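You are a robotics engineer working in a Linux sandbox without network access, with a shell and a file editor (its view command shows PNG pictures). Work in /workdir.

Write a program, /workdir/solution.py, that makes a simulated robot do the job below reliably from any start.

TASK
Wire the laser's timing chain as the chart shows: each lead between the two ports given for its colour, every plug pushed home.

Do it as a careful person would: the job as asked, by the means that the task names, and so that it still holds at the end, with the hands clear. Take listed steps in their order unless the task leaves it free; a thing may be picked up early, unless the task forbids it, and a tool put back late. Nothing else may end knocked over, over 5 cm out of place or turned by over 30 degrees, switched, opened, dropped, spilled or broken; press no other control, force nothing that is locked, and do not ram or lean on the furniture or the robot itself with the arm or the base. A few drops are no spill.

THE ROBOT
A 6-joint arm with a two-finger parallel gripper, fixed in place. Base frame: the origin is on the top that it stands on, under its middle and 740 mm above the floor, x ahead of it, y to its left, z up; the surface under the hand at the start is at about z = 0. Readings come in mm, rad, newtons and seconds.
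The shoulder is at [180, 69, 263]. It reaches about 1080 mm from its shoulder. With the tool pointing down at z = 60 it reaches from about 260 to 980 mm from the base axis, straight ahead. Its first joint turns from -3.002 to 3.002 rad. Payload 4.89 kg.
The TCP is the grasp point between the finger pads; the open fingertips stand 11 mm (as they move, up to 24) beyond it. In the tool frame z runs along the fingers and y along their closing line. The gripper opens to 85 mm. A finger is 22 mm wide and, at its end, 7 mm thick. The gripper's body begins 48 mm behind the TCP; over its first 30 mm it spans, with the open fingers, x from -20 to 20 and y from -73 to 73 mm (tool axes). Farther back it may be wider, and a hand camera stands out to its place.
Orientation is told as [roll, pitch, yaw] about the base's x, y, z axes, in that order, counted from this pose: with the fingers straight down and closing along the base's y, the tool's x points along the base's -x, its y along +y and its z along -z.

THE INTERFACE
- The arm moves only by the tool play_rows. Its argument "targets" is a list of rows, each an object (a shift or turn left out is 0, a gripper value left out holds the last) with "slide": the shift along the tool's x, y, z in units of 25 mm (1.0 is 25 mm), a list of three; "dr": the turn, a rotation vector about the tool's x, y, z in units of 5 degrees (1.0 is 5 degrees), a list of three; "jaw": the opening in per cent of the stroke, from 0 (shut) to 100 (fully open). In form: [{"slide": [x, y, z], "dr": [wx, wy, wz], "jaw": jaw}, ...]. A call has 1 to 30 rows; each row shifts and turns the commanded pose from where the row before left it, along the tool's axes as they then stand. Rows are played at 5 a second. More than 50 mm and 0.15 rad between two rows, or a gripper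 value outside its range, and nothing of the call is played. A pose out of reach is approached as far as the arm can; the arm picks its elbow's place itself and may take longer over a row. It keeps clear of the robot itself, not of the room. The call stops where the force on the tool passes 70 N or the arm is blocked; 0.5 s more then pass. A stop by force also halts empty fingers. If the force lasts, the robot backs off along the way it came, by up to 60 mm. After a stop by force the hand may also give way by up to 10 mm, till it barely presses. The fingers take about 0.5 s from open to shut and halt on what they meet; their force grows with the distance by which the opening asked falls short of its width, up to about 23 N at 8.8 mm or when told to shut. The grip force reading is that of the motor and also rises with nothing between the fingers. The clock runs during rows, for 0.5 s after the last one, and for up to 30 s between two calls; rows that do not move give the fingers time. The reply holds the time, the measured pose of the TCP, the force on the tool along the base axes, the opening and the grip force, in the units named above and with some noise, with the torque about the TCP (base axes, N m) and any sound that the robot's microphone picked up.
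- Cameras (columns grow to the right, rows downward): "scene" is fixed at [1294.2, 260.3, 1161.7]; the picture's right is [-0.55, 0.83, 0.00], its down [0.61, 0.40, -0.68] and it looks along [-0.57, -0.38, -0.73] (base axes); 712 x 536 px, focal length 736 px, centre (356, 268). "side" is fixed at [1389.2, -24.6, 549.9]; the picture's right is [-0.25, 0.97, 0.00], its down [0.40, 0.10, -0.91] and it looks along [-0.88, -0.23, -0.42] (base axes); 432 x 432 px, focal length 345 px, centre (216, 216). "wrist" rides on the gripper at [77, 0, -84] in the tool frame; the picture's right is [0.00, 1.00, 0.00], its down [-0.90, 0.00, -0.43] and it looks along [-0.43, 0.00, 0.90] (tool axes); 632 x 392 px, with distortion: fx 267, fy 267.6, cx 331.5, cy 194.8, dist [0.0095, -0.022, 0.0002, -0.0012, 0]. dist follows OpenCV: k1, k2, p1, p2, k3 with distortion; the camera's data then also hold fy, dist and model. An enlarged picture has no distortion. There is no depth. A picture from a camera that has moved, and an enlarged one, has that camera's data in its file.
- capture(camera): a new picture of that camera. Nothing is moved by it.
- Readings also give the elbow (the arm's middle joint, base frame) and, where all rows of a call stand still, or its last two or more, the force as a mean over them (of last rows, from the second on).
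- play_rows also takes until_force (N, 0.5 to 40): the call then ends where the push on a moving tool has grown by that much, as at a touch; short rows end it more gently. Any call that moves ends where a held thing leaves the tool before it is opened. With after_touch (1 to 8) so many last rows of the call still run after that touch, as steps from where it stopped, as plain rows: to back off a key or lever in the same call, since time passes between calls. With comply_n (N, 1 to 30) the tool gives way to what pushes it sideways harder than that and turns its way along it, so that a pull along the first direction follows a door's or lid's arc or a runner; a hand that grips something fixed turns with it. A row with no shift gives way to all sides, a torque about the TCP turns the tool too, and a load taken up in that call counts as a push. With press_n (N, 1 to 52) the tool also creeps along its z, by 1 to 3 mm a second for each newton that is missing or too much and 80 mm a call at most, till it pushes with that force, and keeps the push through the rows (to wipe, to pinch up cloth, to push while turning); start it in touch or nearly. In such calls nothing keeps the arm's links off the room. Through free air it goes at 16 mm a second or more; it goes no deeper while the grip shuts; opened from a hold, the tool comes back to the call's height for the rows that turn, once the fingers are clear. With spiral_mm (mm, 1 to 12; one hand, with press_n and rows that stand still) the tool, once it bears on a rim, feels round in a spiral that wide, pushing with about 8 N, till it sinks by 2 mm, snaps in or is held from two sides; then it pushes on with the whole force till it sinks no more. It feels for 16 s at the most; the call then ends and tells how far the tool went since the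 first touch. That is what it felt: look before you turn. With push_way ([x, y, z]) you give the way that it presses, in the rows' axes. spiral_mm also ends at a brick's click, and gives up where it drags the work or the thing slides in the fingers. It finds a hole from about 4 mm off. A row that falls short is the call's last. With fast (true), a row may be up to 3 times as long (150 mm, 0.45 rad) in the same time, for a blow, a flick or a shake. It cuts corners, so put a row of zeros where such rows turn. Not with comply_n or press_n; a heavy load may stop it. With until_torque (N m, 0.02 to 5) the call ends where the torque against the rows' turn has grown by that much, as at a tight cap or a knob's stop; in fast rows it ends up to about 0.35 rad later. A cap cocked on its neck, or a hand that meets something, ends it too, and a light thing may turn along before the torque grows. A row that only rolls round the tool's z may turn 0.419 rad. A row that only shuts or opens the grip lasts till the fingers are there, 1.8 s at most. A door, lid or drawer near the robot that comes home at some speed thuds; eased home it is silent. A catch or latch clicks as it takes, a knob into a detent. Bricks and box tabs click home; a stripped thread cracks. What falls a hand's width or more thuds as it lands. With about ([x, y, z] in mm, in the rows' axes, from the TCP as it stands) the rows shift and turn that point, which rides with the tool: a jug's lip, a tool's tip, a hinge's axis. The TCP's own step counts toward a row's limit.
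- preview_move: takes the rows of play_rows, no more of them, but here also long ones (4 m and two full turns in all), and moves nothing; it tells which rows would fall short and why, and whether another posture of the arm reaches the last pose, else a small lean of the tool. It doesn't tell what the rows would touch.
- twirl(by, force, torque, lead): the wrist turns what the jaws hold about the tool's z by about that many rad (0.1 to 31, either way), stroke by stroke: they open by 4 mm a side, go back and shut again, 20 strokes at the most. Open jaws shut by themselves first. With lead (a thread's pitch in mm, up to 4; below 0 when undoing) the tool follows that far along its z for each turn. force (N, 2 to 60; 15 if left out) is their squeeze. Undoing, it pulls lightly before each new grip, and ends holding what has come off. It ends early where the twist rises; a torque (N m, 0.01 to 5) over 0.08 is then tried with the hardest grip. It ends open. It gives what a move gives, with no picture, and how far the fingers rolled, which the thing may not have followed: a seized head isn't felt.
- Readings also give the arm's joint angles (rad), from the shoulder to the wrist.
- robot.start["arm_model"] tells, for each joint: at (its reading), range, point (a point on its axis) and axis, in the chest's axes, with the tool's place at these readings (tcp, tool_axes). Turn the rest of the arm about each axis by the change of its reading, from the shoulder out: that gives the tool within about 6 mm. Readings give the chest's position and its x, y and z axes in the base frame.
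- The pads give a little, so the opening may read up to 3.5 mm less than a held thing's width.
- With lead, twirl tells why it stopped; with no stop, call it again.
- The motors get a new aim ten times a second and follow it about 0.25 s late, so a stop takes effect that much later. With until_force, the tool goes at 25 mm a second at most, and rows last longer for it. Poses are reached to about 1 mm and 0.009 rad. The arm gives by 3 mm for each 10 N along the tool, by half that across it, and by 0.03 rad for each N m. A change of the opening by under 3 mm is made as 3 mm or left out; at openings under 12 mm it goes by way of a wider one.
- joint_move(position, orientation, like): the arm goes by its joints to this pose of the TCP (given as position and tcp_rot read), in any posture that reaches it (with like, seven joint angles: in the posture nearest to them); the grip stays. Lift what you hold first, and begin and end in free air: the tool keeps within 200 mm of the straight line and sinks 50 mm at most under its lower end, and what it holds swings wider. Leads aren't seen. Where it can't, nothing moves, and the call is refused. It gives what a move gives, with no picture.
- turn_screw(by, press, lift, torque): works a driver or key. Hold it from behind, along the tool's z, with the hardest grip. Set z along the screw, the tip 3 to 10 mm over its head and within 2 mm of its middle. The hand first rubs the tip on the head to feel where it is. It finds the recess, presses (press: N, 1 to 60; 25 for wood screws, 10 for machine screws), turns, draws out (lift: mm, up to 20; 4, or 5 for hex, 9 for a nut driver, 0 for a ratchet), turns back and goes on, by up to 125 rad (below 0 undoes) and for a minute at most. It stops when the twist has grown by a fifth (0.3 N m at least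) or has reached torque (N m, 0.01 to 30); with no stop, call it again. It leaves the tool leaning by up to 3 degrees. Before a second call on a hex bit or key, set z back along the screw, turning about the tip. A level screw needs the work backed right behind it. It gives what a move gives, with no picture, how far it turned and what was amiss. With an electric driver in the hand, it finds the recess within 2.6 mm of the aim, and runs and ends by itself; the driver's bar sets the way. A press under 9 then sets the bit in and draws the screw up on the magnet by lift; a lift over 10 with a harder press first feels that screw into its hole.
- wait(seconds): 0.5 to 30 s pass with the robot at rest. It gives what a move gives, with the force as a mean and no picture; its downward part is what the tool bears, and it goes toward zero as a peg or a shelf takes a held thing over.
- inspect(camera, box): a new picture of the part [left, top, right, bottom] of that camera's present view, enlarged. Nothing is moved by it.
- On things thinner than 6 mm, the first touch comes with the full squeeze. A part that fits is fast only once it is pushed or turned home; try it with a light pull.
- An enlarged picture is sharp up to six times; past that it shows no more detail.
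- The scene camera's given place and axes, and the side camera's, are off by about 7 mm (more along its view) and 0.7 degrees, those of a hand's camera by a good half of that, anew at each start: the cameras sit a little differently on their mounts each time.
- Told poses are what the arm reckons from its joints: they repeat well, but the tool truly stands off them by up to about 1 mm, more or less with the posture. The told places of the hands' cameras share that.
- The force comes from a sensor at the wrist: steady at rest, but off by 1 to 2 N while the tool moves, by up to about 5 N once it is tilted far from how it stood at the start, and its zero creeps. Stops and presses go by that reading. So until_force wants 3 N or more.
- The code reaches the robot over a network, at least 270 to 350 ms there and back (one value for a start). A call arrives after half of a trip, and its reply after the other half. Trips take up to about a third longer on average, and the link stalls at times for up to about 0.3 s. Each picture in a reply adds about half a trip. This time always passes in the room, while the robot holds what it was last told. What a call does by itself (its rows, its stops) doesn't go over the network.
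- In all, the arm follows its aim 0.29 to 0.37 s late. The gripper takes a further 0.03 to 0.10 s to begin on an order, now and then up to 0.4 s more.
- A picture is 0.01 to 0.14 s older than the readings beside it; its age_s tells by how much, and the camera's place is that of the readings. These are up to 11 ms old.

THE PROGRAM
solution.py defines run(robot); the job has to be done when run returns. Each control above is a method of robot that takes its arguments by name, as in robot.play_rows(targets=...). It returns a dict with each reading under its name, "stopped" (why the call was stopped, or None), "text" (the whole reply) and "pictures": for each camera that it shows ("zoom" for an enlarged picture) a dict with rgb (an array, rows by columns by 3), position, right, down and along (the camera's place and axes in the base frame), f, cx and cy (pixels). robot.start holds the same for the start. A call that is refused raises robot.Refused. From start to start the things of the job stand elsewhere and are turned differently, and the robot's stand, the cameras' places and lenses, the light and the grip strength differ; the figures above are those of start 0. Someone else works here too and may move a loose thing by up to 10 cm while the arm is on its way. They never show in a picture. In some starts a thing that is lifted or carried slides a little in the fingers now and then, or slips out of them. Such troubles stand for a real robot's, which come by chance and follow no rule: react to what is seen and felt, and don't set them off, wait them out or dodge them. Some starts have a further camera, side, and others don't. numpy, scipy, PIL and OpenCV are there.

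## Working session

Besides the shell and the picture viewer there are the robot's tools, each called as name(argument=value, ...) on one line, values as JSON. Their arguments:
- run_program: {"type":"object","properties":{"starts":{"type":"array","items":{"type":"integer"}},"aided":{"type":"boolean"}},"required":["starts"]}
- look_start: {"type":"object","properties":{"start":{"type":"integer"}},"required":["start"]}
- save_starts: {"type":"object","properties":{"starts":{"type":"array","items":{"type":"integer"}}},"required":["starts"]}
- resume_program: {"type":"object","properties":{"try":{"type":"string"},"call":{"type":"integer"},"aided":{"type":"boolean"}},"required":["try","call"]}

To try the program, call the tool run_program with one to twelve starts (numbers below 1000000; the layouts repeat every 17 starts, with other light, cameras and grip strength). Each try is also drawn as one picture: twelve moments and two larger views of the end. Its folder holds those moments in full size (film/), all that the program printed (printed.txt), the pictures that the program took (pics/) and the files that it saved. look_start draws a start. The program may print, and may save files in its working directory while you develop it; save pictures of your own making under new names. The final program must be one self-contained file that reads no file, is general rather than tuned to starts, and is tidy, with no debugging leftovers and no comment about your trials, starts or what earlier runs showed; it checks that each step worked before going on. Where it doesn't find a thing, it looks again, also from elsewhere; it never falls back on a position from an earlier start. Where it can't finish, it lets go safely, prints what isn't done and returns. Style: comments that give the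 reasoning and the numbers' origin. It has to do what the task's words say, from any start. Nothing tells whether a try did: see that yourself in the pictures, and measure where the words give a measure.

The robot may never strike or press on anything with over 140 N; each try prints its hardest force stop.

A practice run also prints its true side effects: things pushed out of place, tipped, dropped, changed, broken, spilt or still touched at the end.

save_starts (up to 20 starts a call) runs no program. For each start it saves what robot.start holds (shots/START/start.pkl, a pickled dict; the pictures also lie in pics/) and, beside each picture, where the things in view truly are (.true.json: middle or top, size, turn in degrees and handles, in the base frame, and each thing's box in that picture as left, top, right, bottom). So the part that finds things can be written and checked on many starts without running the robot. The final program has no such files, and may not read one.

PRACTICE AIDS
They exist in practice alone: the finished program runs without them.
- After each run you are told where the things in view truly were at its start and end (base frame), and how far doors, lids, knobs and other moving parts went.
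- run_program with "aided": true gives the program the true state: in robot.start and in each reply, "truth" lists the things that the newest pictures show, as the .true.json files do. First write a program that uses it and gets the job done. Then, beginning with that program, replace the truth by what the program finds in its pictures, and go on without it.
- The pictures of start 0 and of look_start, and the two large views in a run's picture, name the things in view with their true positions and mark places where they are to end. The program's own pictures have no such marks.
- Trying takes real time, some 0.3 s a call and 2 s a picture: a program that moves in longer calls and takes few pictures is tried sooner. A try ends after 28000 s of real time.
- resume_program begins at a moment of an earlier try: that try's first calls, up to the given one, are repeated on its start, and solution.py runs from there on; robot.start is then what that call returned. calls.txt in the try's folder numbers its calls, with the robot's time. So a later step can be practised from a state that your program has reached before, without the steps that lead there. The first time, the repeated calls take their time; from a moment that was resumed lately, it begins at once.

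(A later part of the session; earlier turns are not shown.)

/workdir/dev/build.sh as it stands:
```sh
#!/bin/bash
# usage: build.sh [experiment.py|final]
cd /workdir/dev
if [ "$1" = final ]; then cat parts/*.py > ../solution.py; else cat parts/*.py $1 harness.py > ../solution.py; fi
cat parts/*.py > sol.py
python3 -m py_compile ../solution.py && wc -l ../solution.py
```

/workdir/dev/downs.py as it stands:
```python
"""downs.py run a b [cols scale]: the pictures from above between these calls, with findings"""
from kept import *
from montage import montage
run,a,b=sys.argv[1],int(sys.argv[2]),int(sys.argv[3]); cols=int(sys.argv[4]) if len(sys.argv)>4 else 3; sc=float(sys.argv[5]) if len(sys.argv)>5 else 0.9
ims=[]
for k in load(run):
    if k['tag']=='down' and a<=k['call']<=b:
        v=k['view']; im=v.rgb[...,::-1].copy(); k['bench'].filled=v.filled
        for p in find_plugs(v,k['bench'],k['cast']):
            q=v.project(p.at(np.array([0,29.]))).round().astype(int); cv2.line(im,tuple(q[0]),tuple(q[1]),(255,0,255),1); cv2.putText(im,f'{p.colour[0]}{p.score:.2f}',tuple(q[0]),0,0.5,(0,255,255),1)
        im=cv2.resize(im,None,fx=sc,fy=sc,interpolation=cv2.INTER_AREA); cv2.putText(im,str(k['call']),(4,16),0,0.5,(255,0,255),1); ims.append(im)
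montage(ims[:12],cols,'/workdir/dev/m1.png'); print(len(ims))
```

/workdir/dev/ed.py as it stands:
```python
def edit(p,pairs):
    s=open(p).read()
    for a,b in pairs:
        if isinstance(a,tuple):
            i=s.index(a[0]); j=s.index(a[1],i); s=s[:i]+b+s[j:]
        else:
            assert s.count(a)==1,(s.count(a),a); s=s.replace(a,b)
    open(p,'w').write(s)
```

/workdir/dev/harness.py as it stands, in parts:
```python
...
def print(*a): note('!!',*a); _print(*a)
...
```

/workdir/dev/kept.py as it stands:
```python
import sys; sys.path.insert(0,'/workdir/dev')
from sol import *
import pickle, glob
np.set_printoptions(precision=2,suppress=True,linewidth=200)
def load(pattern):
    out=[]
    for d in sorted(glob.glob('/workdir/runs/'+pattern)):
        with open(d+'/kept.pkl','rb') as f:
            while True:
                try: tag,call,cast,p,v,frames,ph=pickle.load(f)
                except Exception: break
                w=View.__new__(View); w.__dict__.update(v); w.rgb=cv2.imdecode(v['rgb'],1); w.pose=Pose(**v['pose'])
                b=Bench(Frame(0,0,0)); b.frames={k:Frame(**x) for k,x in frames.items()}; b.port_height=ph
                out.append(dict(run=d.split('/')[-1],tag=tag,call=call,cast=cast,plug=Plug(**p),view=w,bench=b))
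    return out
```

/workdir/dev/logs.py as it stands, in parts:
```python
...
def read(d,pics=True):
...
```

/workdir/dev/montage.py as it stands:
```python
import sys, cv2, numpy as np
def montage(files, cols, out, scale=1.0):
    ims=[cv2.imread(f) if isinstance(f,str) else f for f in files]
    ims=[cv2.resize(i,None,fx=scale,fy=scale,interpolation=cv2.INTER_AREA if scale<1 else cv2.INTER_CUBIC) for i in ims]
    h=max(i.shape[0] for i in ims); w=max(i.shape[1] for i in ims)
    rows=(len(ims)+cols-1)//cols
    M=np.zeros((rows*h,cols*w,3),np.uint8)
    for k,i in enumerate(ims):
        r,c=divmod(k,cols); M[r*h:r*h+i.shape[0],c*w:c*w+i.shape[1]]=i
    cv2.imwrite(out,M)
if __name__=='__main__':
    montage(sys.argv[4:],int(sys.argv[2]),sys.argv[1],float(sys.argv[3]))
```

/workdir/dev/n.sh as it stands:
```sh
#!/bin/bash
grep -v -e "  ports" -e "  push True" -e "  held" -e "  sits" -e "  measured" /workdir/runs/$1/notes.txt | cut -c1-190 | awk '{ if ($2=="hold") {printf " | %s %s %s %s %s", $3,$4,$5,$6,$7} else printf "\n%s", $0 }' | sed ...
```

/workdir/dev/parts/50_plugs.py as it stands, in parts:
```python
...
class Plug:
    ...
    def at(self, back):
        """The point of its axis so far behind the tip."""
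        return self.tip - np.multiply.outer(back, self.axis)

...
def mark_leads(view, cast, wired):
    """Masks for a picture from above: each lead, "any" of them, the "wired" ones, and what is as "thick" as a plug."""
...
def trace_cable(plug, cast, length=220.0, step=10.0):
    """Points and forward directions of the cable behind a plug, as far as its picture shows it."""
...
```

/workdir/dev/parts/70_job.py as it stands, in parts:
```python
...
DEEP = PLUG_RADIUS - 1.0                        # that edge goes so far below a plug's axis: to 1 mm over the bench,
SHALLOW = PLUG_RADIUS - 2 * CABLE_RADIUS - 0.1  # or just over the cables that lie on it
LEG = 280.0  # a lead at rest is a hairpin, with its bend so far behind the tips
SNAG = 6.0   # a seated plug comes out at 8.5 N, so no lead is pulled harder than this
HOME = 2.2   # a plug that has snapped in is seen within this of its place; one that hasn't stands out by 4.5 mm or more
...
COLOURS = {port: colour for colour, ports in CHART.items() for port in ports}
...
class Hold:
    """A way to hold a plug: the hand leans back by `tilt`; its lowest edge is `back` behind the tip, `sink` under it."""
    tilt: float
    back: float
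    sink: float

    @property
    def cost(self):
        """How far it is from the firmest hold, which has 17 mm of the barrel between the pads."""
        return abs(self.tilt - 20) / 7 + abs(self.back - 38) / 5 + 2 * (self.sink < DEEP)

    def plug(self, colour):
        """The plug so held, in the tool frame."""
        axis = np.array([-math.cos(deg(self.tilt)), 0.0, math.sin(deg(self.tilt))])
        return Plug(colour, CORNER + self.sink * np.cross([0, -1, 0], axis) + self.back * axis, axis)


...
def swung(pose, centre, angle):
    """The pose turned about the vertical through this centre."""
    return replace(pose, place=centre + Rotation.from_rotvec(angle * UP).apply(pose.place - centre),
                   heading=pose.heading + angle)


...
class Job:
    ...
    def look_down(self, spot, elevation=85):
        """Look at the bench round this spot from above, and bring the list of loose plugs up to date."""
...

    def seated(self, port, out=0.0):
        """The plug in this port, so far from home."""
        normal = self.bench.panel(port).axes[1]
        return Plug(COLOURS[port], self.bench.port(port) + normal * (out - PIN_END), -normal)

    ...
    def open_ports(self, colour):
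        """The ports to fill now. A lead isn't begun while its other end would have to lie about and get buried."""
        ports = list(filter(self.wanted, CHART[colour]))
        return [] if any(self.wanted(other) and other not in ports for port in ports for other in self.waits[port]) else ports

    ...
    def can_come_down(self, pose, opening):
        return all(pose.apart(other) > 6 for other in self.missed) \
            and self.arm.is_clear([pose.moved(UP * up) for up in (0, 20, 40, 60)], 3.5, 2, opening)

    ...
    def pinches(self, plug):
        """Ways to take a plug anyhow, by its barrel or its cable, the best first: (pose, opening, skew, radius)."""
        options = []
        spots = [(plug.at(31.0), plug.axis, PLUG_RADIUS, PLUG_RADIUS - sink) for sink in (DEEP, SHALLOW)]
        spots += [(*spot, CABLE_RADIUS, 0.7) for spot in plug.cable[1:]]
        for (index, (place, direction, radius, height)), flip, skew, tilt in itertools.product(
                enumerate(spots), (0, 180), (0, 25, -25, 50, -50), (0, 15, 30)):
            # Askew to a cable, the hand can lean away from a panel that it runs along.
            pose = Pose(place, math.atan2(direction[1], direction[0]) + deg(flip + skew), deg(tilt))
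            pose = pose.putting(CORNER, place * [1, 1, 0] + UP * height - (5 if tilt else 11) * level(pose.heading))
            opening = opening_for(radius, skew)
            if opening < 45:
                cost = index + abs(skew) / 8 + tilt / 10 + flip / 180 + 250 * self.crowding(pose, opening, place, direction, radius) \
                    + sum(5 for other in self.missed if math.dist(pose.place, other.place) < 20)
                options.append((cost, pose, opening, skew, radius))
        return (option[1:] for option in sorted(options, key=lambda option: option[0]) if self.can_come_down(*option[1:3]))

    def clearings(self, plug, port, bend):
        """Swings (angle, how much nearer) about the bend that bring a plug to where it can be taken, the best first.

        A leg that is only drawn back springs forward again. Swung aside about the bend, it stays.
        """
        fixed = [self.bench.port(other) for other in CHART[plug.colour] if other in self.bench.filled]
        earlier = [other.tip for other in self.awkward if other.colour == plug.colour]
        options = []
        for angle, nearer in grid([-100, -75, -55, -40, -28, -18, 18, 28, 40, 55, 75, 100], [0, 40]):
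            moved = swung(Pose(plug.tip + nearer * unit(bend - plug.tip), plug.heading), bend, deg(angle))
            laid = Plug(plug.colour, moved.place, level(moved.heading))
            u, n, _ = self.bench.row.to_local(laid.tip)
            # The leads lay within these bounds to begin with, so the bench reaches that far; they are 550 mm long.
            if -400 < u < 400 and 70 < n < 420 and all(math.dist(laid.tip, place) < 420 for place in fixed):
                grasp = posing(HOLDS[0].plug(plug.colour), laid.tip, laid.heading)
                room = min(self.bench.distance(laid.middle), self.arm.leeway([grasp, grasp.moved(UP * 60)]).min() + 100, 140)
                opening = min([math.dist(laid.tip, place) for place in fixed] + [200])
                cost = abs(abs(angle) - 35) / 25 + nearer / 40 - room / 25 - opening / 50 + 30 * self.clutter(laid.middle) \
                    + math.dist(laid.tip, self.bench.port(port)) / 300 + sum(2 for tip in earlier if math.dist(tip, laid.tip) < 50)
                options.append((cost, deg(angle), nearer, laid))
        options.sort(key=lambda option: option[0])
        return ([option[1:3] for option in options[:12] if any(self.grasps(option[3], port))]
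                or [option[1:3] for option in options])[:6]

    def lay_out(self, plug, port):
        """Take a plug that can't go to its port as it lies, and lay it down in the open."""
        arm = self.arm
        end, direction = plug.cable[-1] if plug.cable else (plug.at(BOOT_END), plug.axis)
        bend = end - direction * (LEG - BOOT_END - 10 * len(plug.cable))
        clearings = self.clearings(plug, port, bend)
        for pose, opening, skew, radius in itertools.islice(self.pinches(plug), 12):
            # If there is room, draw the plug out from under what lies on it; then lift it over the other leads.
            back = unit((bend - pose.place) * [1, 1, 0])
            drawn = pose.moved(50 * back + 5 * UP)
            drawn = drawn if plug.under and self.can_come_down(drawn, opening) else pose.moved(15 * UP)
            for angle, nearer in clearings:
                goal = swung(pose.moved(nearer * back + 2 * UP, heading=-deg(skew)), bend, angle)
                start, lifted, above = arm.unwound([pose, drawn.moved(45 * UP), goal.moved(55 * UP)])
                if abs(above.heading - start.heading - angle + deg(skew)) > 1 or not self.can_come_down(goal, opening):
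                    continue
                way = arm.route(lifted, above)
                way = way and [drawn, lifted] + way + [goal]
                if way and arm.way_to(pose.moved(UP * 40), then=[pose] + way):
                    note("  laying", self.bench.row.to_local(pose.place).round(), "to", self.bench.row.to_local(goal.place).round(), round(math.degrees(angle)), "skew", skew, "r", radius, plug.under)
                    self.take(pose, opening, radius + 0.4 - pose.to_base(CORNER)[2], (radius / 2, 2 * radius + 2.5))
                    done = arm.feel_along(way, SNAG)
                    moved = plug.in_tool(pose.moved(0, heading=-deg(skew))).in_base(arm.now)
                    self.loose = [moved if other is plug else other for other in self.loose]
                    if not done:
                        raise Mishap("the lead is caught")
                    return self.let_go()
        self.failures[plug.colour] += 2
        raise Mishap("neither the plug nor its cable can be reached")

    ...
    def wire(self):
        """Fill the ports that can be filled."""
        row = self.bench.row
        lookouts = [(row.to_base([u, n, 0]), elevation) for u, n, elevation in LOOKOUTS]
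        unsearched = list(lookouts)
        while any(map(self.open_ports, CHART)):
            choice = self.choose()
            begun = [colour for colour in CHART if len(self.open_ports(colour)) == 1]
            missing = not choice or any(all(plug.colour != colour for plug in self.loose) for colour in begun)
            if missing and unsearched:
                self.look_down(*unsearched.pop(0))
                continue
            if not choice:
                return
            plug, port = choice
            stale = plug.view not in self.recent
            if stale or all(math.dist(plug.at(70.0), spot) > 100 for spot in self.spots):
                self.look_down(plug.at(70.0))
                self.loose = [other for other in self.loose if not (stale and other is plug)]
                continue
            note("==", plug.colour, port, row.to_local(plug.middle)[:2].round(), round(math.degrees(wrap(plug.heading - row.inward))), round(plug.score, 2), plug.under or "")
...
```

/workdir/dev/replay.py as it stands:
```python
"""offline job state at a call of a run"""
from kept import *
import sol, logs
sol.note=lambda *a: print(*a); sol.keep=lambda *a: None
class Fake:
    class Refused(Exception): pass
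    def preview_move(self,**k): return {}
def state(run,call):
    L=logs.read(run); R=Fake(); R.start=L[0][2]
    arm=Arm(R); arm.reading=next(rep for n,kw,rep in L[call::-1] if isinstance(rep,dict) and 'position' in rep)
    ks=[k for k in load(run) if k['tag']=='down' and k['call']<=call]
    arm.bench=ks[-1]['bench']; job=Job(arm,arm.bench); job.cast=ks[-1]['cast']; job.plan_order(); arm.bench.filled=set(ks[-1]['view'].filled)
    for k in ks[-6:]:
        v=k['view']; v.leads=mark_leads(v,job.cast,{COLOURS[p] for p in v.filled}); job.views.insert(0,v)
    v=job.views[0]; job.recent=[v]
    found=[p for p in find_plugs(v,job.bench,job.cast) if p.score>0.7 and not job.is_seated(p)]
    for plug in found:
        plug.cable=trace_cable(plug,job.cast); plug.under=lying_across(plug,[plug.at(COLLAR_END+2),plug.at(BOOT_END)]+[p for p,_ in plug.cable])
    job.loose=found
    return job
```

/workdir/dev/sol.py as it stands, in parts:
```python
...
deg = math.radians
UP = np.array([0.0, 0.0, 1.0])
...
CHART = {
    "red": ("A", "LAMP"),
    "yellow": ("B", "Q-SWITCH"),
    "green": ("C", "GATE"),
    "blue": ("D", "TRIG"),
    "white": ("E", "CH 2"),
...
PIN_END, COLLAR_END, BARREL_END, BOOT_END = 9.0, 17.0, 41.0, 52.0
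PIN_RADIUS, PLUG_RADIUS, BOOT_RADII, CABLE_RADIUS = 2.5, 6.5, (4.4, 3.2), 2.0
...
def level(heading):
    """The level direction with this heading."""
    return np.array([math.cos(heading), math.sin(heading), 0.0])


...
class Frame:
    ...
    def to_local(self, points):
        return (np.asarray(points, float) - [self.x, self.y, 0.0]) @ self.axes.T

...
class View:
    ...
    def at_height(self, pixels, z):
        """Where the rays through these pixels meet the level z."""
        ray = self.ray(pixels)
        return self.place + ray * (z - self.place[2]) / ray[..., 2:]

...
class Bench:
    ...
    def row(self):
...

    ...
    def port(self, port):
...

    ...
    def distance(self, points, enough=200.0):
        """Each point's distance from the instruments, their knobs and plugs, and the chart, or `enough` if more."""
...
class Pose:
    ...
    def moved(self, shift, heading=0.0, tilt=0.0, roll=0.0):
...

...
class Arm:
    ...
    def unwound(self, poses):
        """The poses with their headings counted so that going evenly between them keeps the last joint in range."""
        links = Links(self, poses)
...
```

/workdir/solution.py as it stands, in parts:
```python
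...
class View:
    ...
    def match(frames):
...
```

```bash
cd /workdir/dev; python3 - <<'E'
from ed import edit
edit('parts/70_job.py',[
("""    def seated(self, port, out=0.0):
""",'''    def lost_end(self, colour):
        """A stand-in for a plug that isn't found, where its cable is seen farthest from the lead's ports; or None."""
        ports = np.mean([self.bench.port(port) for port in set(CHART[colour]) & self.bench.filled or CHART[colour]], 0)
        ends = [(place, view) for view in self.recent
                for place in view.at_height(np.argwhere(view.leads[colour] > view.leads["thick"])[::5, ::-1], PLUG_RADIUS)
                if math.dist(place, ports) < LEAD_LENGTH]
        tried = []
        for place, view in sorted(ends, key=lambda end: -math.dist(end[0], ports)):
            if len(tried) < 40 and all(math.dist(place, other) > 15 for other in tried):
                tried.append(place)
                plugs = [Plug(colour, place + BOOT_END * level(heading), level(heading), view=view)
                         for heading in np.radians(np.arange(0, 360, 30))]
                for plug in plugs:
                    plug.cable = trace_cable(plug, self.cast)
                plug = max(plugs, key=lambda plug: len(plug.cable))
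                if len(plug.cable) >= 8:  # no speck or glint is 80 mm long
                    return plug
        return None

    def seated(self, port, out=0.0):
'''),
("""LEG = 280.0  # a lead at rest is a hairpin, with its bend so far behind the tips
""","""LEAD_LENGTH = 550.0
LEG = 280.0  # a lead at rest is a hairpin, with its bend so far behind the tips
"""),
("""so the bench reaches that far; they are 550 mm long.
            if -400 < u < 400 and 70 < n < 420 and all(math.dist(laid.tip, place) < 420 for place in fixed):
""","""so the bench reaches that far.
            if -400 < u < 400 and 70 < n < 420 and all(math.dist(laid.tip, place) < 0.77 * LEAD_LENGTH for place in fixed):
"""),
("""        spots = [(plug.at(31.0), plug.axis, PLUG_RADIUS, PLUG_RADIUS - sink) for sink in (DEEP, SHALLOW)]
""","""        spots = [(plug.at(31.0), plug.axis, PLUG_RADIUS, PLUG_RADIUS - sink) for sink in (DEEP, SHALLOW) if plug.is_seen]
"""),
("""        for pose, opening, skew, radius in itertools.islice(self.pinches(plug), 12):
""","""        # The hand turns along with the cable, or less where the last joint would come to its end.
        for share, (pose, opening, skew, radius) in itertools.product((1, 0.5, 0), itertools.islice(self.pinches(plug), 20)):
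"""),
("""                goal = swung(pose.moved(nearer * back + 2 * UP, heading=-deg(skew)), bend, angle)
                start, lifted, above = arm.unwound([pose, drawn.moved(45 * UP), goal.moved(55 * UP)])
                if abs(above.heading - start.heading - angle + deg(skew)) > 1 or not self.can_come_down(goal, opening):
""","""                turn = share * (angle - deg(skew))
                goal = swung(pose.moved(nearer * back + 2 * UP, heading=turn - angle), bend, angle)
                start, lifted, above = arm.unwound([pose, drawn.moved(45 * UP), goal.moved(55 * UP)])
                if abs(above.heading - start.heading - turn) > 1 or not self.can_come_down(goal, opening):
"""),
("""round(math.degrees(angle)), "skew", skew,""","""round(math.degrees(angle)), share, "skew", skew,"""),
("""            begun = [colour for colour in CHART if len(self.open_ports(colour)) == 1]
            missing = not choice or any(all(plug.colour != colour for plug in self.loose) for colour in begun)
            if missing and unsearched:
                self.look_down(*unsearched.pop(0))
                continue
""","""            # A begun lead's other plug is sought at once, before more leads lie on it.
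            missing = [colour for colour in CHART if len(self.open_ports(colour)) in ((1,) if choice else (1, 2))
                       and all(plug.colour != colour for plug in self.loose)]
            if missing and unsearched:
                self.look_down(*unsearched.pop(0))
                continue
            if stand_ins := list(filter(None, map(self.lost_end, missing))):
                self.loose += stand_ins
                self.awkward += stand_ins
                continue
"""),
])
edit('parts/50_plugs.py',[
("""    @property
    def middle(self):
""","""    @property
    def is_seen(self):
        return np.any(self.score)

    @property
    def middle(self):
"""),
])
E
./build.sh empty.py; cat > t22.py <<'E'
from replay import *
import time
run,a,b=sys.argv[1],int(sys.argv[2]),int(sys.argv[3])
job=state(run,b)
job.recent=[]
for k in load(run):
    if k['tag']=='down' and a<=k['call']<=b:
        v=k['view']; v.leads=mark_leads(v,job.cast,{COLOURS[p] for p in v.filled}); job.recent.append(v); v.call=k['call']
for colour in CHART:
    t=time.time(); p=job.lost_end(colour)
    print(colour,p and (p.at(BOOT_END).round(),round(math.degrees(p.heading)),len(p.cable),p.view.call),round(time.time()-t,1))
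E
python3 t22.py 028_start353 321 350; grep -B4 "came down" /workdir/runs/028_start3{40,45,54}/notes.txt | cut -d/ -f4- | cut -c1-170
```

```text
1853 ../solution.py
costs {'TRIG': 2.0, 'CH 2': 1.0, 'CH 1': 1.0} {}
red (array([ 581., -362.,    6.]), 90, 19, 344) 2.8
yellow (array([ 858., -482.,    6.]), -120, 9, 344) 0.5
green (array([880., -57.,   6.]), 0, 21, 333) 0.4
blue (array([  73., -511.,    6.]), -150, 12, 346) 0.4
white (array([ 992., -515.,    6.]), 0, 22, 344) 0.2
orange (array([ 117., -201.,    7.]), 150, 13, 321) 3.3
028_start340/notes.txt-[58]   push True 2.8/0 1.0/0 0.1/1 -1.4/4 -2.3/5 -3.4/7 -4.2/10 -4.6/12 -5.3/15 -9.4/10 -9.4/13 -9.5/18 [-1. 18.  1.]
028_start340/notes.txt-[62]   sits B [ 0.3 -0.7  0.6] [0.91 1.   1.   0.92 0.85 1.   1.  ]
028_start340/notes.txt-[64] == yellow Q-SWITCH [  8. 156.] -78 0.97 
028_start340/notes.txt-[64]   laying [ 10. 157.  30.] to [ 27. 231.  32.] -18 skew 25 r 6.5 set()
028_start340/notes.txt:[66] !! yellow lead to Q-SWITCH: the fingers came down on something
--
028_start345/notes.txt-[246]   sits C [ 0.4 -0.3  0.2] [1.   1.   1.   1.   0.85 1.   1.  ]
028_start345/notes.txt-[248] == green GATE [-54. 355.] -93 0.97 
028_start345/notes.txt-[252]   measured [489.3 -49.5   5.2] 1.2 2 [1.   0.91 1.   1.   0.85 0.93 0.93]
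028_start345/notes.txt-[252]   hold Hold(tilt=20, back=38, sink=5.5) 0 0
028_start345/notes.txt:[254] !! green lead to GATE: the fingers came down on something
--
028_start345/notes.txt-[351]   push True 3.1/0 1.6/-0 0.2/-0 -1.4/2 -2.2/4 -3.8/7 -4.5/10 -4.9/12 -5.5/14 -8.9/9 -9.6/11 -9.6/17 [ 3. 17.  4.]
028_start345/notes.txt-[355]   sits CH 2 [-0.1  0.   0.5] [1.   1.   1.   1.   0.69 0.86 0.86]
028_start345/notes.txt-[357] == red A [ 67. 226.] -111 0.82 
028_start345/notes.txt-[357]   laying [100. 213.  27.] to [197. 324.  29.] -40 skew 0 r 2.0 set()
028_start345/notes.txt:[359] !! red lead to A: the fingers came down on something
--
028_start354/notes.txt-[330]   push True 2.8/0 0.9/1 -0.2/2 -1.2/4 -2.3/6 -3.1/7 -4.4/11 -4.9/13 -8.0/10 -9.3/11 -9.3/16 [-0. 16.  2.]
028_start354/notes.txt-[334]   sits CH 1 [ 0.5 -0.4  0.4] [1.   1.   1.   0.92 0.77 1.   1.  ]
028_start354/notes.txt-[336] == red A [121. 147.] -93 0.77 
028_start354/notes.txt-[337]   laying [174. 144.  25.] to [187. 204.  27.] -18 skew 0 r 2.0 set()
028_start354/notes.txt:[339] !! red lead to A: the fingers came down on something
```

```bash
cd /workdir/dev; python3 logs.py 028_start340 64 68 | cut -c1-200; python3 logs.py 028_start345 252 256| cut -c1-200; python3 logs.py 028_start345 357 361| cut -c1-200; python3 logs.py 028_start354 337 341| cut -c1-200; cat pic.py; python3 pic.py 3 0.9 028_start340:64 70 028_start345:248 252 259 357 363 028_start354:336 343
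```

```text
64 inspect {'camera': 'wrist', 'box': [150, 0, 512, 225]}
65 play_rows 8 {} t 111.1 [555.1, -297.8, 70.6] [-0.002, -0.26, -2.495] F [0.5, 0.4, 0.0] w 30.8  {}
66 play_rows 1 {'until_force': 6.0} t 113.6 [554.5, -298.3, 37.9] [-0.005, -0.262, -2.495] F [-0.2, 0.9, 3.0] w 30.8 stopped in row 1: the force on the tool changed by as much a {'stopped in row 1': "
67 play_rows 1 {} t 114.9 [554.5, -298.3, 38.0] [-0.004, -0.262, -2.495] F [0.0, 0.7, 1.1] w 30.8  {}
252 inspect {'camera': 'wrist', 'box': [222, 97, 425, 223]}
253 play_rows 1 {} t 493.0 [497.0, -49.9, 66.9] [0.0, -0.363, 3.124] F [-0.7, 1.0, 0.6] w 19.2  {}
254 play_rows 1 {'until_force': 6.0} t 495.7 [497.2, -49.9, 31.6] [-0.007, -0.372, 3.126] F [-0.4, 1.4, 1.4] w 19.6 stopped in row 1: the force on the tool changed by as much a {'stopped in row 1': "t
255 play_rows 1 {} t 496.9 [497.1, -49.9, 31.7] [-0.005, -0.37, 3.126] F [-0.6, 1.3, 1.4] w 19.6  {}
357 inspect {'camera': 'wrist', 'box': [150, 0, 512, 225]}
358 play_rows 10 {} t 728.9 [645.1, -191.1, 67.3] [-0.004, -0.523, -0.464] F [0.7, -1.4, 0.4] w 14.4  {}
359 play_rows 1 {'until_force': 6.0} t 731.7 [644.5, -191.9, 30.4] [0.005, -0.526, -0.471] F [0.4, -1.5, 2.3] w 14.4 stopped in row 1: the force on the tool changed by as much a {'stopped in row 1': "
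360 play_rows 1 {} t 733.1 [644.5, -191.8, 30.2] [0.005, -0.526, -0.471] F [0.9, -1.1, 3.2] w 18.4  {}
337 preview 17 every row is in reach
338 play_rows 12 {} t 674.8 [718.5, -310.6, 64.5] [0.002, 0.006, 3.089] F [0.8, 0.9, 0.2] w 15.2  {}
339 play_rows 1 {'until_force': 6.0} t 677.6 [717.6, -311.3, 27.2] [-0.003, -0.004, 3.09] F [-0.4, 1.2, 2.3] w 15.2 stopped in row 1: the force on the tool changed by as much a {'stopped in row 1': "t
340 play_rows 1 {} t 678.9 [717.6, -311.3, 27.4] [-0.003, -0.002, 3.09] F [0.1, 1.1, 0.9] w 19.2  {}
"""pic.py cols scale run:call ...  -> montage of the last picture taken at or before each call"""
import sys; sys.path.insert(0,'/workdir/dev')
import logs, cv2, numpy as np
from montage import montage
cols,scale=int(sys.argv[1]),float(sys.argv[2]); cache={}; ims=[]; run=None
for a in sys.argv[3:]:
    if ':' in a: run,a=a.split(':')
    if run not in cache: cache[run]=[e for e in logs.read(run,False) if not isinstance(e[2],str)]
    L=cache[run]; i=min(int(a),len(L)-1)
    while not L[i][2].get('pictures'): i-=1
    im=cv2.imdecode(list(L[i][2]['pictures'].values())[0]['rgb'],1)[...,::-1].copy()
    im=cv2.resize(im,None,fx=scale,fy=scale,interpolation=cv2.INTER_AREA)
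    cv2.putText(im,f'{run[4:]}:{i}',(4,16),0,0.5,(255,0,255),1); ims.append(im)
montage(ims,cols,'/workdir/dev/m1.png')
```

View /workdir/dev/m1.png

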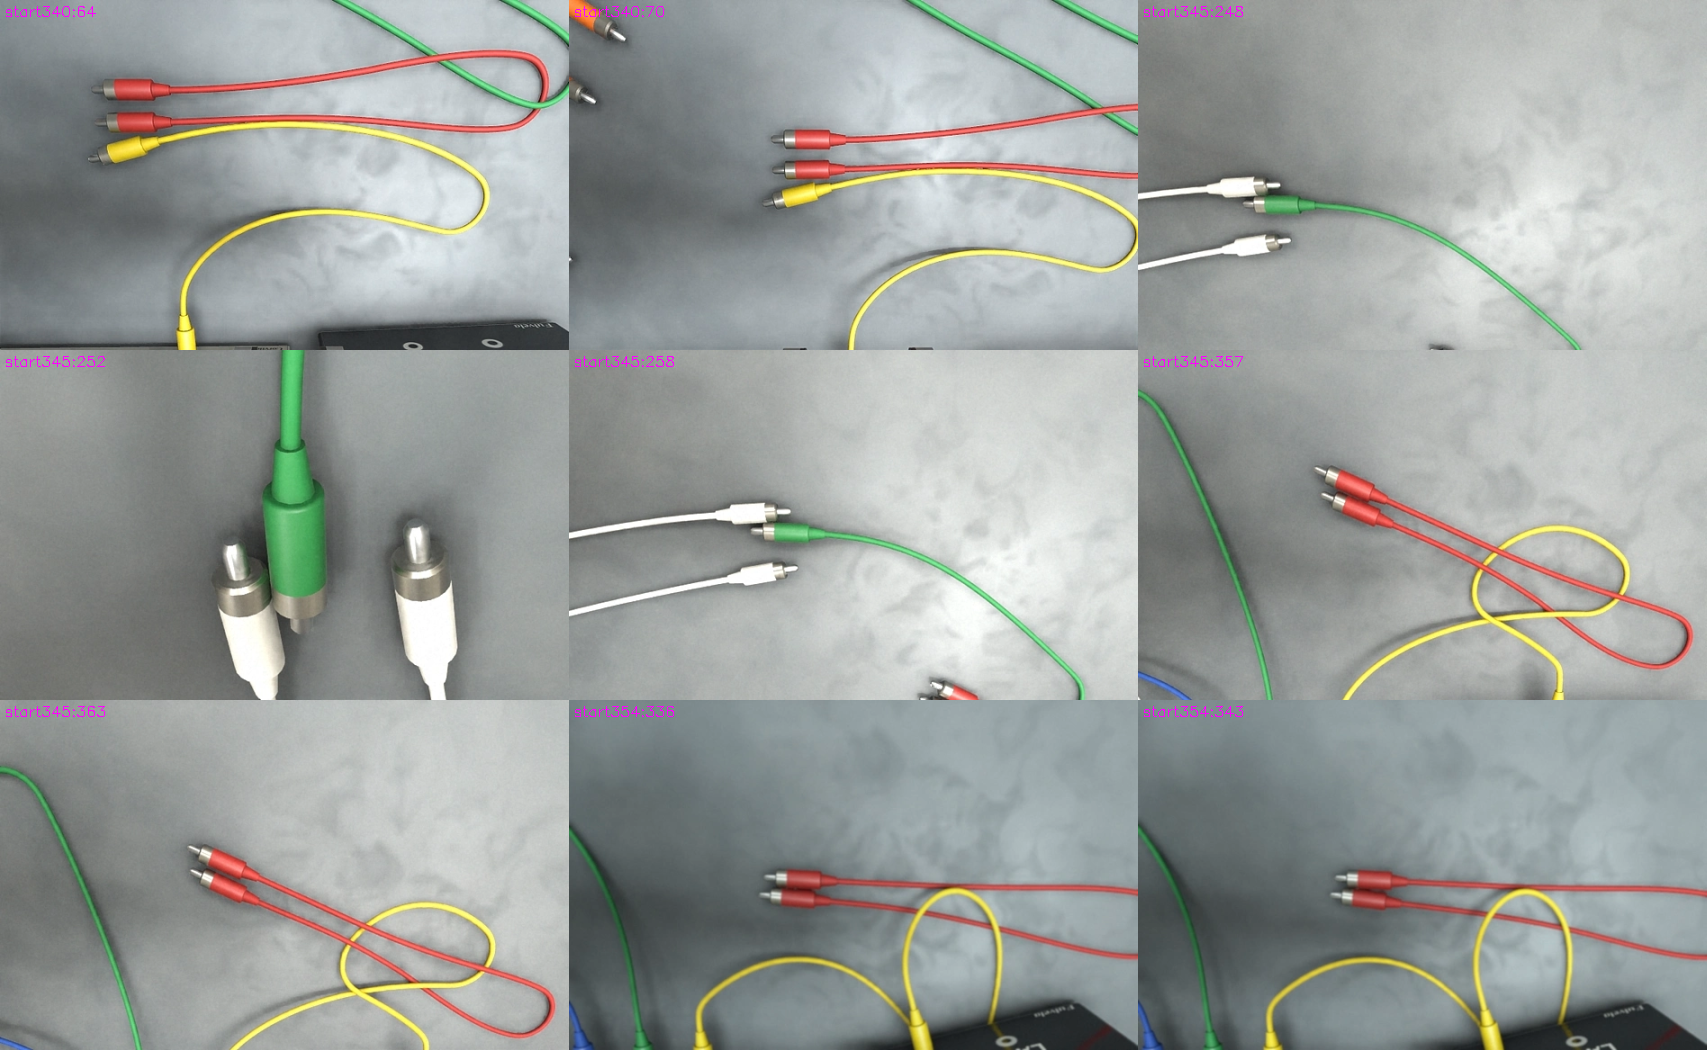

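```bash
cd /workdir/dev; python3 - <<'E'
from ed import edit
edit('parts/70_job.py',[
(("        ends = [(place, view) for view in self.recent\n","        tried = []\n"),"""        ends = []
        for view in self.recent:
            places = view.at_height(np.argwhere(view.leads[colour] > view.leads["thick"])[::5, ::-1], PLUG_RADIUS)
            before = (self.bench.row.to_local(places)[:, 1] > 10) & (self.bench.distance(places) > 10)
            ends += [(place, view) for place in places[before] if math.dist(place, ports) < LEAD_LENGTH - 2 * BOOT_END]
"""),
])
E
sed -n '/def lost_end/,/return None/p' parts/70_job.py; ./build.sh empty.py;  python3 t22.py 028_start353 321 350;  python3 t22.py 028_start353 431 449; for s in 340 349 356; do python3 t22.py 028_start$s 20 40; done
```

```text
    def lost_end(self, colour):
        """A stand-in for a plug that isn't found, where its cable is seen farthest from the lead's ports; or None."""
        ports = np.mean([self.bench.port(port) for port in set(CHART[colour]) & self.bench.filled or CHART[colour]], 0)
        ends = []
        for view in self.recent:
            places = view.at_height(np.argwhere(view.leads[colour] > view.leads["thick"])[::5, ::-1], PLUG_RADIUS)
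            before = (self.bench.row.to_local(places)[:, 1] > 10) & (self.bench.distance(places) > 10)
            ends += [(place, view) for place in places[before] if math.dist(place, ports) < LEAD_LENGTH - 2 * BOOT_END]
        tried = []
        for place, view in sorted(ends, key=lambda end: -math.dist(end[0], ports)):
            if len(tried) < 40 and all(math.dist(place, other) > 15 for other in tried):
                tried.append(place)
                plugs = [Plug(colour, place + BOOT_END * level(heading), level(heading), view=view)
                         for heading in np.radians(np.arange(0, 360, 30))]
                for plug in plugs:
                    plug.cable = trace_cable(plug, self.cast)
                plug = max(plugs, key=lambda plug: len(plug.cable))
                if len(plug.cable) >= 8:  # no speck or glint is 80 mm long
                    return plug
        return None
1855 ../solution.py
costs {'TRIG': 2.0, 'CH 2': 1.0, 'CH 1': 1.0} {}
red (array([ 581., -362.,    6.]), 90, 19, 344) 1.0
yellow (array([ 824., -274.,    6.]), 0, 20, 335) 0.5
green (array([689., -27.,   6.]), 150, 21, 333) 0.4
blue (array([  74., -338.,    6.]), 180, 22, 346) 0.7
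white (array([165., -69.,   6.]), 90, 21, 321) 0.3
orange (array([ 117., -201.,    7.]), 150, 13, 321) 1.5
costs {'TRIG': 2.0, 'CH 2': 1.0, 'CH 1': 1.0} {}
red (array([ 776., -271.,    6.]), 0, 22, 437) 1.3
yellow (array([ 824., -274.,    6.]), 0, 20, 447) 0.4
green (array([ 436., -156.,    6.]), 180, 12, 439) 0.4
blue (array([  79., -330.,    6.]), 180, 22, 449) 0.3
white (array([ 206., -110.,    6.]), 90, 13, 441) 0.6
orange (array([ 109., -209.,    6.]), 30, 22, 449) 1.0
costs {'TRIG': 1.0} {}
red (array([ 561., -240.,    6.]), 120, 22, 33) 0.3
yellow (array([ 795., -296.,    6.]), 0, 18, 31) 1.3
green (array([ 836., -225.,    6.]), 0, 22, 33) 0.4
blue (array([ 339., -306.,    6.]), 0, 15, 29) 0.3
white (array([520., -74.,   6.]), 0, 15, 33) 0.3
orange (array([233., -58.,   6.]), 120, 22, 35) 0.4
costs {'TRIG': 1.0} {}
red (array([ 590., -231.,    6.]), 90, 22, 31) 0.3
yellow (array([ 837., -389.,    6.]), 0, 22, 31) 0.4
green (array([ 762., -131.,    6.]), 0, 16, 33) 0.3
blue (array([ 480., -346.,    6.]), 0, 22, 29) 0.3
white (array([ 513., -156.,    6.]), 0, 11, 33) 0.5
orange (array([231., -68.,   6.]), 120, 22, 35) 0.4
costs {'TRIG': 2.0, 'CH 2': 1.0, 'CH 1': 1.0} {}
red (array([ 564., -199.,    6.]), 120, 8, 35) 0.2
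yellow (array([ 827., -276.,    6.]), 0, 22, 31) 0.3
green (array([ 802., -122.,    6.]), 60, 22, 33) 0.3
blue (array([ 359., -282.,    6.]), 0, 19, 29) 0.3
white (array([488.,   0.,   6.]), 30, 22, 35) 0.1
orange (array([ 490., -291.,    6.]), 30, 10, 31) 0.2
```

```bash
cd /workdir/dev; sed -i 's/LEAD_LENGTH - 2 \* BOOT_END\]/LEAD_LENGTH - BOOT_END]/' parts/70_job.py; cat > strip.py <<'E'
import re,sys,glob
src=''.join(open(f).read() for f in sorted(glob.glob('/workdir/dev/parts/*.py')))
out=[]; depth=0
for line in src.splitlines(True):
    if depth or re.match(r'\s*(note|keep)\(',line):
        depth+=line.count('(')-line.count(')'); continue
    out.append(line)
open('/workdir/solution.py','w').write(''.join(out))
E
sed -i 's#then cat parts/\*.py > ../solution.py;#then python3 strip.py;#' build.sh; ./build.sh final; grep -n "note(\|keep(" ../solution.py; awk 'length>130' ../solution.py | wc -l; python3 -m pyflakes ../solution.py 2>&1 | head; ./build.sh empty.py
```

```text
1800 ../solution.py
3
python3.13: No module named pyflakes
1855 ../solution.py
```

run_program(starts=[353,370,361,359,368,363], aided=true)

```text
start 353: the program ran to its end; ended at 826 s after 439 calls; force stops 0; side effects: none; picture: runs/029_start353/film.png
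truly, at the start (base frame, mm): green lead middle [830.0, -71.0, 3.0]; green plug middle [679.0, -18.0, 7.0], turned -91.0 degrees; green plug middle [670.0, -60.0, 7.0], turned 68.0 degrees; white lead middle [216.0, -215.0, 3.0]; white plug middle [330.0, -102.0, 7.0], turned 142.0 degrees; white plug middle [356.0, -136.0, 7.0], turned -155.0 degrees; red lead middle [737.0, -236.0, 3.0]; red plug middle [601.0, -202.0, 7.0], turned -121.0 degrees; red plug middle [577.0, -237.0, 7.0], turned 48.0 degrees; orange lead middle [300.0, -188.0, 5.0]; orange plug middle [463.0, -190.0, 7.0], turned 127.0 degrees; orange plug middle [444.0, -229.0, 7.0], turned -126.0 degrees; yellow lead middle [824.0, -317.0, 3.0]; yellow plug middle [679.0, -263.0, 7.0], turned -112.0 degrees; yellow plug middle [662.0, -301.0, 7.0], turned 62.0 degrees; blue lead middle [201.0, -362.0, 3.0]
truly, at the end (base frame, mm): green lead middle [461.0, -250.0, 20.0]; green plug middle [370.0, -388.0, 40.0], turned 176.0 degrees; green plug middle [545.0, -388.0, 40.0], turned 5.0 degrees; white lead middle [283.0, -316.0, 21.0]; white plug middle [155.0, -388.0, 40.0], turned 8.0 degrees; white plug middle [455.0, -388.0, 39.0], turned 29.0 degrees; red lead middle [695.0, -241.0, 15.0]; red plug middle [816.0, -364.0, 39.0], turned 27.0 degrees; red plug middle [635.0, -388.0, 40.0], turned 36.0 degrees; orange lead middle [226.0, -248.0, 17.0]; orange plug middle [210.0, -388.0, 40.0], turned 169.0 degrees; orange plug middle [310.0, -388.0, 40.0], turned 16.0 degrees; yellow lead middle [687.0, -253.0, 14.0]; yellow plug middle [757.0, -375.0, 40.0], turned 12.0 degrees; yellow plug middle [590.0, -388.0, 39.0], turned 81.0 degrees; blue lead middle [284.0, -340.0, 17.0]
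All twelve plugs are home.
real 549 s, cpu 50 s

start 370: the program ran to its end; ended at 882 s after 448 calls; force stops 0; side effects: none; picture: runs/029_start370/film.png
truly, at the start (base frame, mm): green lead middle [830.0, -71.0, 3.0]; green plug middle [679.0, -18.0, 7.0], turned -91.0 degrees; green plug middle [670.0, -60.0, 7.0], turned 68.0 degrees; white lead middle [216.0, -215.0, 3.0]; white plug middle [330.0, -102.0, 7.0], turned 142.0 degrees; white plug middle [356.0, -136.0, 7.0], turned -155.0 degrees; red lead middle [737.0, -236.0, 3.0]; red plug middle [601.0, -202.0, 7.0], turned -121.0 degrees; red plug middle [577.0, -237.0, 7.0], turned 48.0 degrees; orange lead middle [300.0, -188.0, 5.0]; orange plug middle [463.0, -190.0, 7.0], turned 127.0 degrees; orange plug middle [444.0, -229.0, 7.0], turned -126.0 degrees; yellow lead middle [824.0, -317.0, 3.0]; yellow plug middle [679.0, -263.0, 7.0], turned -112.0 degrees; yellow plug middle [662.0, -301.0, 7.0], turned 62.0 degrees; blue lead middle [201.0, -362.0, 3.0]
truly, at the end (base frame, mm): green lead middle [460.0, -250.0, 20.0]; green plug middle [370.0, -388.0, 40.0], turned 178.0 degrees; green plug middle [545.0, -388.0, 40.0], turned 13.0 degrees; white lead middle [281.0, -314.0, 24.0]; white plug middle [155.0, -388.0, 40.0], turned 176.0 degrees; white plug middle [455.0, -388.0, 40.0], turned 171.0 degrees; red lead middle [706.0, -242.0, 14.0]; red plug middle [816.0, -364.0, 39.0], turned 38.0 degrees; red plug middle [635.0, -388.0, 40.0], turned 35.0 degrees; orange lead middle [226.0, -249.0, 18.0]; orange plug middle [210.0, -388.0, 40.0], turned 179.0 degrees; orange plug middle [310.0, -388.0, 40.0], turned 13.0 degrees; yellow lead middle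 [719.0, -359.0, 12.0]; yellow plug middle [757.0, -375.0, 40.0], turned 27.0 degrees; yellow plug middle [590.0, -388.0, 40.0], turned 77.0 degrees; blue lead middle [284.0, -339.0, 17.0]
All twelve plugs are home.
real 580 s, cpu 52 s

start 361: the program ran to its end; ended at 926 s after 498 calls; force stops 0; side effects: none; picture: runs/029_start361/film.png
truly, at the start (base frame, mm): green lead middle [505.0, -556.0, 3.0]; green plug middle [432.0, -414.0, 7.0], turned -135.0 degrees; green plug middle [397.0, -438.0, 7.0], turned 24.0 degrees; white lead middle [198.0, -111.0, 3.0]; white plug middle [288.0, -243.0, 7.0], turned 36.0 degrees; white plug middle [250.0, -262.0, 7.0], turned -162.0 degrees; red lead middle [297.0, -598.0, 3.0]; red plug middle [241.0, -444.0, 6.0], turned 26.0 degrees; red plug middle [205.0, -471.0, 6.0], turned 26.0 degrees; orange lead middle [111.0, -240.0, 3.0]; orange plug middle [232.0, -345.0, 7.0], turned 50.0 degrees; orange plug middle [199.0, -374.0, 7.0], turned -148.0 degrees; yellow lead middle [325.0, -775.0, 3.0]; yellow plug middle [309.0, -615.0, 7.0], turned 7.0 degrees; yellow plug middle [266.0, -626.0, 7.0], turned -133.0 degrees; blue lead middle [-45.0, -316.0, 3.0]
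truly, at the end (base frame, mm): green lead middle [228.0, -555.0, 20.0]; green plug middle [59.0, -466.0, 40.0], turned 129.0 degrees; green plug middle [182.0, -589.0, 40.0], turned -39.0 degrees; white lead middle [60.0, -335.0, 34.0]; white plug middle [-94.0, -314.0, 40.0], turned -46.0 degrees; white plug middle [118.0, -525.0, 39.0], turned 132.0 degrees; red lead middle [336.0, -668.0, 18.0]; red plug middle [373.0, -778.0, 41.0], turned 149.0 degrees; red plug middle [246.0, -652.0, 40.0], turned 135.0 degrees; orange lead middle [79.0, -276.0, 16.0]; orange plug middle [-55.0, -352.0, 40.0], turned -44.0 degrees; orange plug middle [15.0, -423.0, 40.0], turned -40.0 degrees; yellow lead middle [329.0, -777.0, 3.0]; yellow plug middle [325.0, -619.0, 7.0], turned -165.0 degrees; yellow plug middle [266.0, -626.0, 7.0], turned -127.0 degrees; blue lead middle [52.0, -342.0, 20.0]
yellow lead to B: neither the plug nor its cable can be reached
yellow lead to B: neither the plug nor its cable can be reached
yellow lead to Q-SWITCH: the lead is caught
yellow lead to B: neither the plug nor its cable can be reached
Not done: no plug in B, Q-SWITCH.
real 664 s, cpu 111 s

start 359: the program ran to its end; ended at 874 s after 475 calls; force stops 0; side effects: none; picture: runs/029_start359/film.png
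truly, at the start (base frame, mm): green lead middle [699.0, 75.0, 3.0]; green plug middle [556.0, 2.0, 7.0], turned -45.0 degrees; green plug middle [581.0, -33.0, 7.0], turned 114.0 degrees; white lead middle [254.0, -31.0, 3.0]; white plug middle [414.0, -33.0, 7.0], turned 90.0 degrees; white plug middle [407.0, -76.0, 7.0], turned -108.0 degrees; red lead middle [648.0, -178.0, 3.0]; red plug middle [490.0, -152.0, 7.0], turned -82.0 degrees; red plug middle [489.0, -195.0, 7.0], turned 78.0 degrees; orange lead middle [167.0, -181.0, 3.0]; orange plug middle [320.0, -132.0, 7.0], turned 109.0 degrees; orange plug middle [327.0, -175.0, 7.0], turned -89.0 degrees; yellow lead middle [726.0, -287.0, 3.0]; yellow plug middle [576.0, -256.0, 7.0], turned -103.0 degrees; yellow plug middle [563.0, -297.0, 7.0], turned 69.0 degrees; blue lead middle [192.0, -314.0, 3.0]
truly, at the end (base frame, mm): green lead middle [408.0, -200.0, 20.0]; green plug middle [320.0, -338.0, 40.0], turned 179.0 degrees; green plug middle [495.0, -338.0, 40.0], turned 55.0 degrees; white lead middle [254.0, -225.0, 17.0]; white plug middle [105.0, -338.0, 40.0], turned 5.0 degrees; white plug middle [405.0, -338.0, 40.0], turned 6.0 degrees; red lead middle [672.0, -198.0, 16.0]; red plug middle [765.0, -338.0, 40.0], turned 179.0 degrees; red plug middle [585.0, -338.0, 40.0], turned 20.0 degrees; orange lead middle [218.0, -190.0, 14.0]; orange plug middle [160.0, -338.0, 40.0], turned 2.0 degrees; orange plug middle [260.0, -338.0, 40.0], turned 12.0 degrees; yellow lead middle [636.0, -204.0, 16.0]; yellow plug middle [705.0, -338.0, 40.0], turned 91.0 degrees; yellow plug middle [540.0, -338.0, 40.0], turned 2.0 degrees; blue lead middle [249.0, -257.0, 17.0]
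All twelve plugs are home.
real 592 s, cpu 73 s

start 368: the program ran to its end; ended at 971 s after 468 calls; force stops 0; side effects: none; picture: runs/029_start368/film.png
truly, at the start (base frame, mm): green lead middle [738.0, -145.0, 3.0]; green plug middle [583.0, -186.0, 7.0], turned -57.0 degrees; green plug middle [600.0, -225.0, 7.0], turned 102.0 degrees; white lead middle [272.0, -164.0, 3.0]; white plug middle [430.0, -191.0, 7.0], turned 81.0 degrees; white plug middle [417.0, -232.0, 7.0], turned -117.0 degrees; red lead middle [583.0, -402.0, 3.0]; red plug middle [434.0, -343.0, 7.0], turned -94.0 degrees; red plug middle [424.0, -384.0, 7.0], turned 66.0 degrees; orange lead middle [171.0, -200.0, 3.0]; orange plug middle [326.0, -241.0, 7.0], turned 76.0 degrees; orange plug middle [309.0, -281.0, 7.0], turned -122.0 degrees; yellow lead middle [798.0, -366.0, 3.0]; yellow plug middle [638.0, -363.0, 7.0], turned -73.0 degrees; yellow plug middle [642.0, -405.0, 7.0], turned 86.0 degrees; blue lead middle [171.0, -328.0, 3.0]
truly, at the end (base frame, mm): green lead middle [408.0, -299.0, 21.0]; green plug middle [320.0, -438.0, 40.0], turned -179.0 degrees; green plug middle [495.0, -438.0, 40.0], turned 25.0 degrees; white lead middle [259.0, -321.0, 15.0]; white plug middle [104.0, -415.0, 40.0], turned 1.0 degrees; white plug middle [405.0, -438.0, 40.0], turned 165.0 degrees; red lead middle [701.0, -402.0, 13.0]; red plug middle [765.0, -438.0, 40.0], turned 174.0 degrees; red plug middle [585.0, -438.0, 40.0], turned 2.0 degrees; orange lead middle [185.0, -277.0, 14.0]; orange plug middle [260.0, -438.0, 40.0], turned 7.0 degrees; orange plug middle [158.0, -415.0, 40.0], turned 179.0 degrees; yellow lead middle [679.0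, -310.0, 16.0]; yellow plug middle [540.0, -438.0, 40.0], turned 144.0 degrees; yellow plug middle [705.0, -438.0, 40.0], turned 1.0 degrees; blue lead middle [254.0, -315.0, 16.0]
All twelve plugs are home.
real 727 s, cpu 103 s

start 363: the program ran to its end; ended at 801 s after 435 calls; force stops 0; side effects: none; picture: runs/029_start363/film.png
truly, at the start (base frame, mm): green lead middle [694.0, -33.0, 3.0]; green plug middle [536.0, -63.0, 7.0], turned -62.0 degrees; green plug middle [550.0, -103.0, 7.0], turned 98.0 degrees; white lead middle [318.0, -193.0, 3.0]; white plug middle [473.0, -145.0, 7.0], turned 108.0 degrees; white plug middle [476.0, -188.0, 7.0], turned -86.0 degrees; red lead middle [774.0, -193.0, 3.0]; red plug middle [616.0, -171.0, 7.0], turned -80.0 degrees; red plug middle [615.0, -214.0, 7.0], turned 79.0 degrees; orange lead middle [235.0, -254.0, 3.0]; orange plug middle [382.0, -191.0, 7.0], turned 106.0 degrees; orange plug middle [394.0, -234.0, 7.0], turned -88.0 degrees; yellow lead middle [699.0, -356.0, 3.0]; yellow plug middle [560.0, -276.0, 7.0], turned -102.0 degrees; yellow plug middle [544.0, -315.0, 7.0], turned 57.0 degrees; blue lead middle [185.0, -364.0, 3.0]
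truly, at the end (base frame, mm): green lead middle [459.0, -250.0, 20.0]; green plug middle [370.0, -388.0, 40.0], turned -180.0 degrees; green plug middle [545.0, -388.0, 40.0], turned 8.0 degrees; white lead middle [305.0, -276.0, 16.0]; white plug middle [155.0, -388.0, 40.0], turned 175.0 degrees; white plug middle [455.0, -388.0, 39.0], turned 57.0 degrees; red lead middle [724.0, -249.0, 18.0]; red plug middle [815.0, -388.0, 40.0], turned 25.0 degrees; red plug middle [635.0, -388.0, 40.0], turned 14.0 degrees; orange lead middle [251.0, -240.0, 14.0]; orange plug middle [210.0, -388.0, 40.0], turned 13.0 degrees; orange plug middle [310.0, -388.0, 39.0], turned 72.0 degrees; yellow lead middle [686.0, -253.0, 14.0]; yellow plug middle [755.0, -388.0, 40.0], turned 132.0 degrees; yellow plug middle [590.0, -388.0, 40.0], turned 20.0 degrees; blue lead middle [293.0, -359.0, 13.0]
All twelve plugs are home.
real 540 s, cpu 53 s
```

```bash
cd /workdir/dev; rm -rf /workdir/runs/029_*/pics; ./n.sh 029_start361; python3 downs.py 029_start361 230 470 4 0.7
```

```text
[37] costs {'TRIG': 12.0, 'CH 2': 6.0, 'MONITOR': 1.0, 'CH 1': 3.0} {'CH 2': {'TRIG'}, 'CH 1': {'TRIG', 'CH 2'}}
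[37] == green C [ 50. 276.] -99 0.93  | 20, 38, 5.5) 0 0
[71] == green GATE [  6. 374.] -123 0.97  | 20, 38, 5.5) 0 0
[102] == blue D [-202.   92.] 114 0.96 
[108]   laying [-203.   92.   25.] to [-245.  158.   27.] 18 1 skew 0 r 6.5 set()
[120] == blue D [-219.  131.] 114 0.97  | 8, 39, 2.4) 14 17
[159] == blue TRIG [-198.  179.] -150 0.89 {'green'} | 16, 50, 5.5) -7 0
[202] == red A [-65. 116.] -108 0.98  | 20, 38, 5.5) 0 0
[231] == red LAMP [-46. 157.] -108 0.97  | 20, 44, 5.5) 0 0
[261] == yellow B [88. 49.] -120 0.88 {'orange'}
[261] !! yellow lead to B: neither the plug nor its cable can be reached
[265] == white E [-185.  297.] 72 0.86  | 12, 39, 2.4) 0 -17
[298] == white CH 2 [-87. 410.] 138 0.85  | 20, 38, 5.5) 0 0
[330] == orange MONITOR [-139.  191.] 78 0.95  | 20, 38, 5.5) 0 0
[360] == orange CH 1 [-137.  225.] 84 0.96  | 20, 38, 5.5) 0 0
[392] == yellow B [90. 48.] -120 0.86 {'orange'}
[392] !! yellow lead to B: neither the plug nor its cable can be reached
[396] == yellow Q-SWITCH [113.  87.] -123 0.79 {'orange', 'green', 'red'}
[396]   laying [114.  86.  30.] to [196. 174.  32.] -28 1 skew 0 r 6.5 {'orange', 'green', 'red'}
[403] !! yellow lead to Q-SWITCH: the lead is caught
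[409] == yellow B [90. 48.] -120 0.95 
[409] !! yellow lead to B: neither the plug nor its cable can be reached
[446] == green C [ 0. 49.] -45 0.91  | 20, 38, 5.5) 0 0
[498] !! Not done: no plug in B, Q-SWITCH.
[498] !! real 664 s, cpu 111 s
11
```

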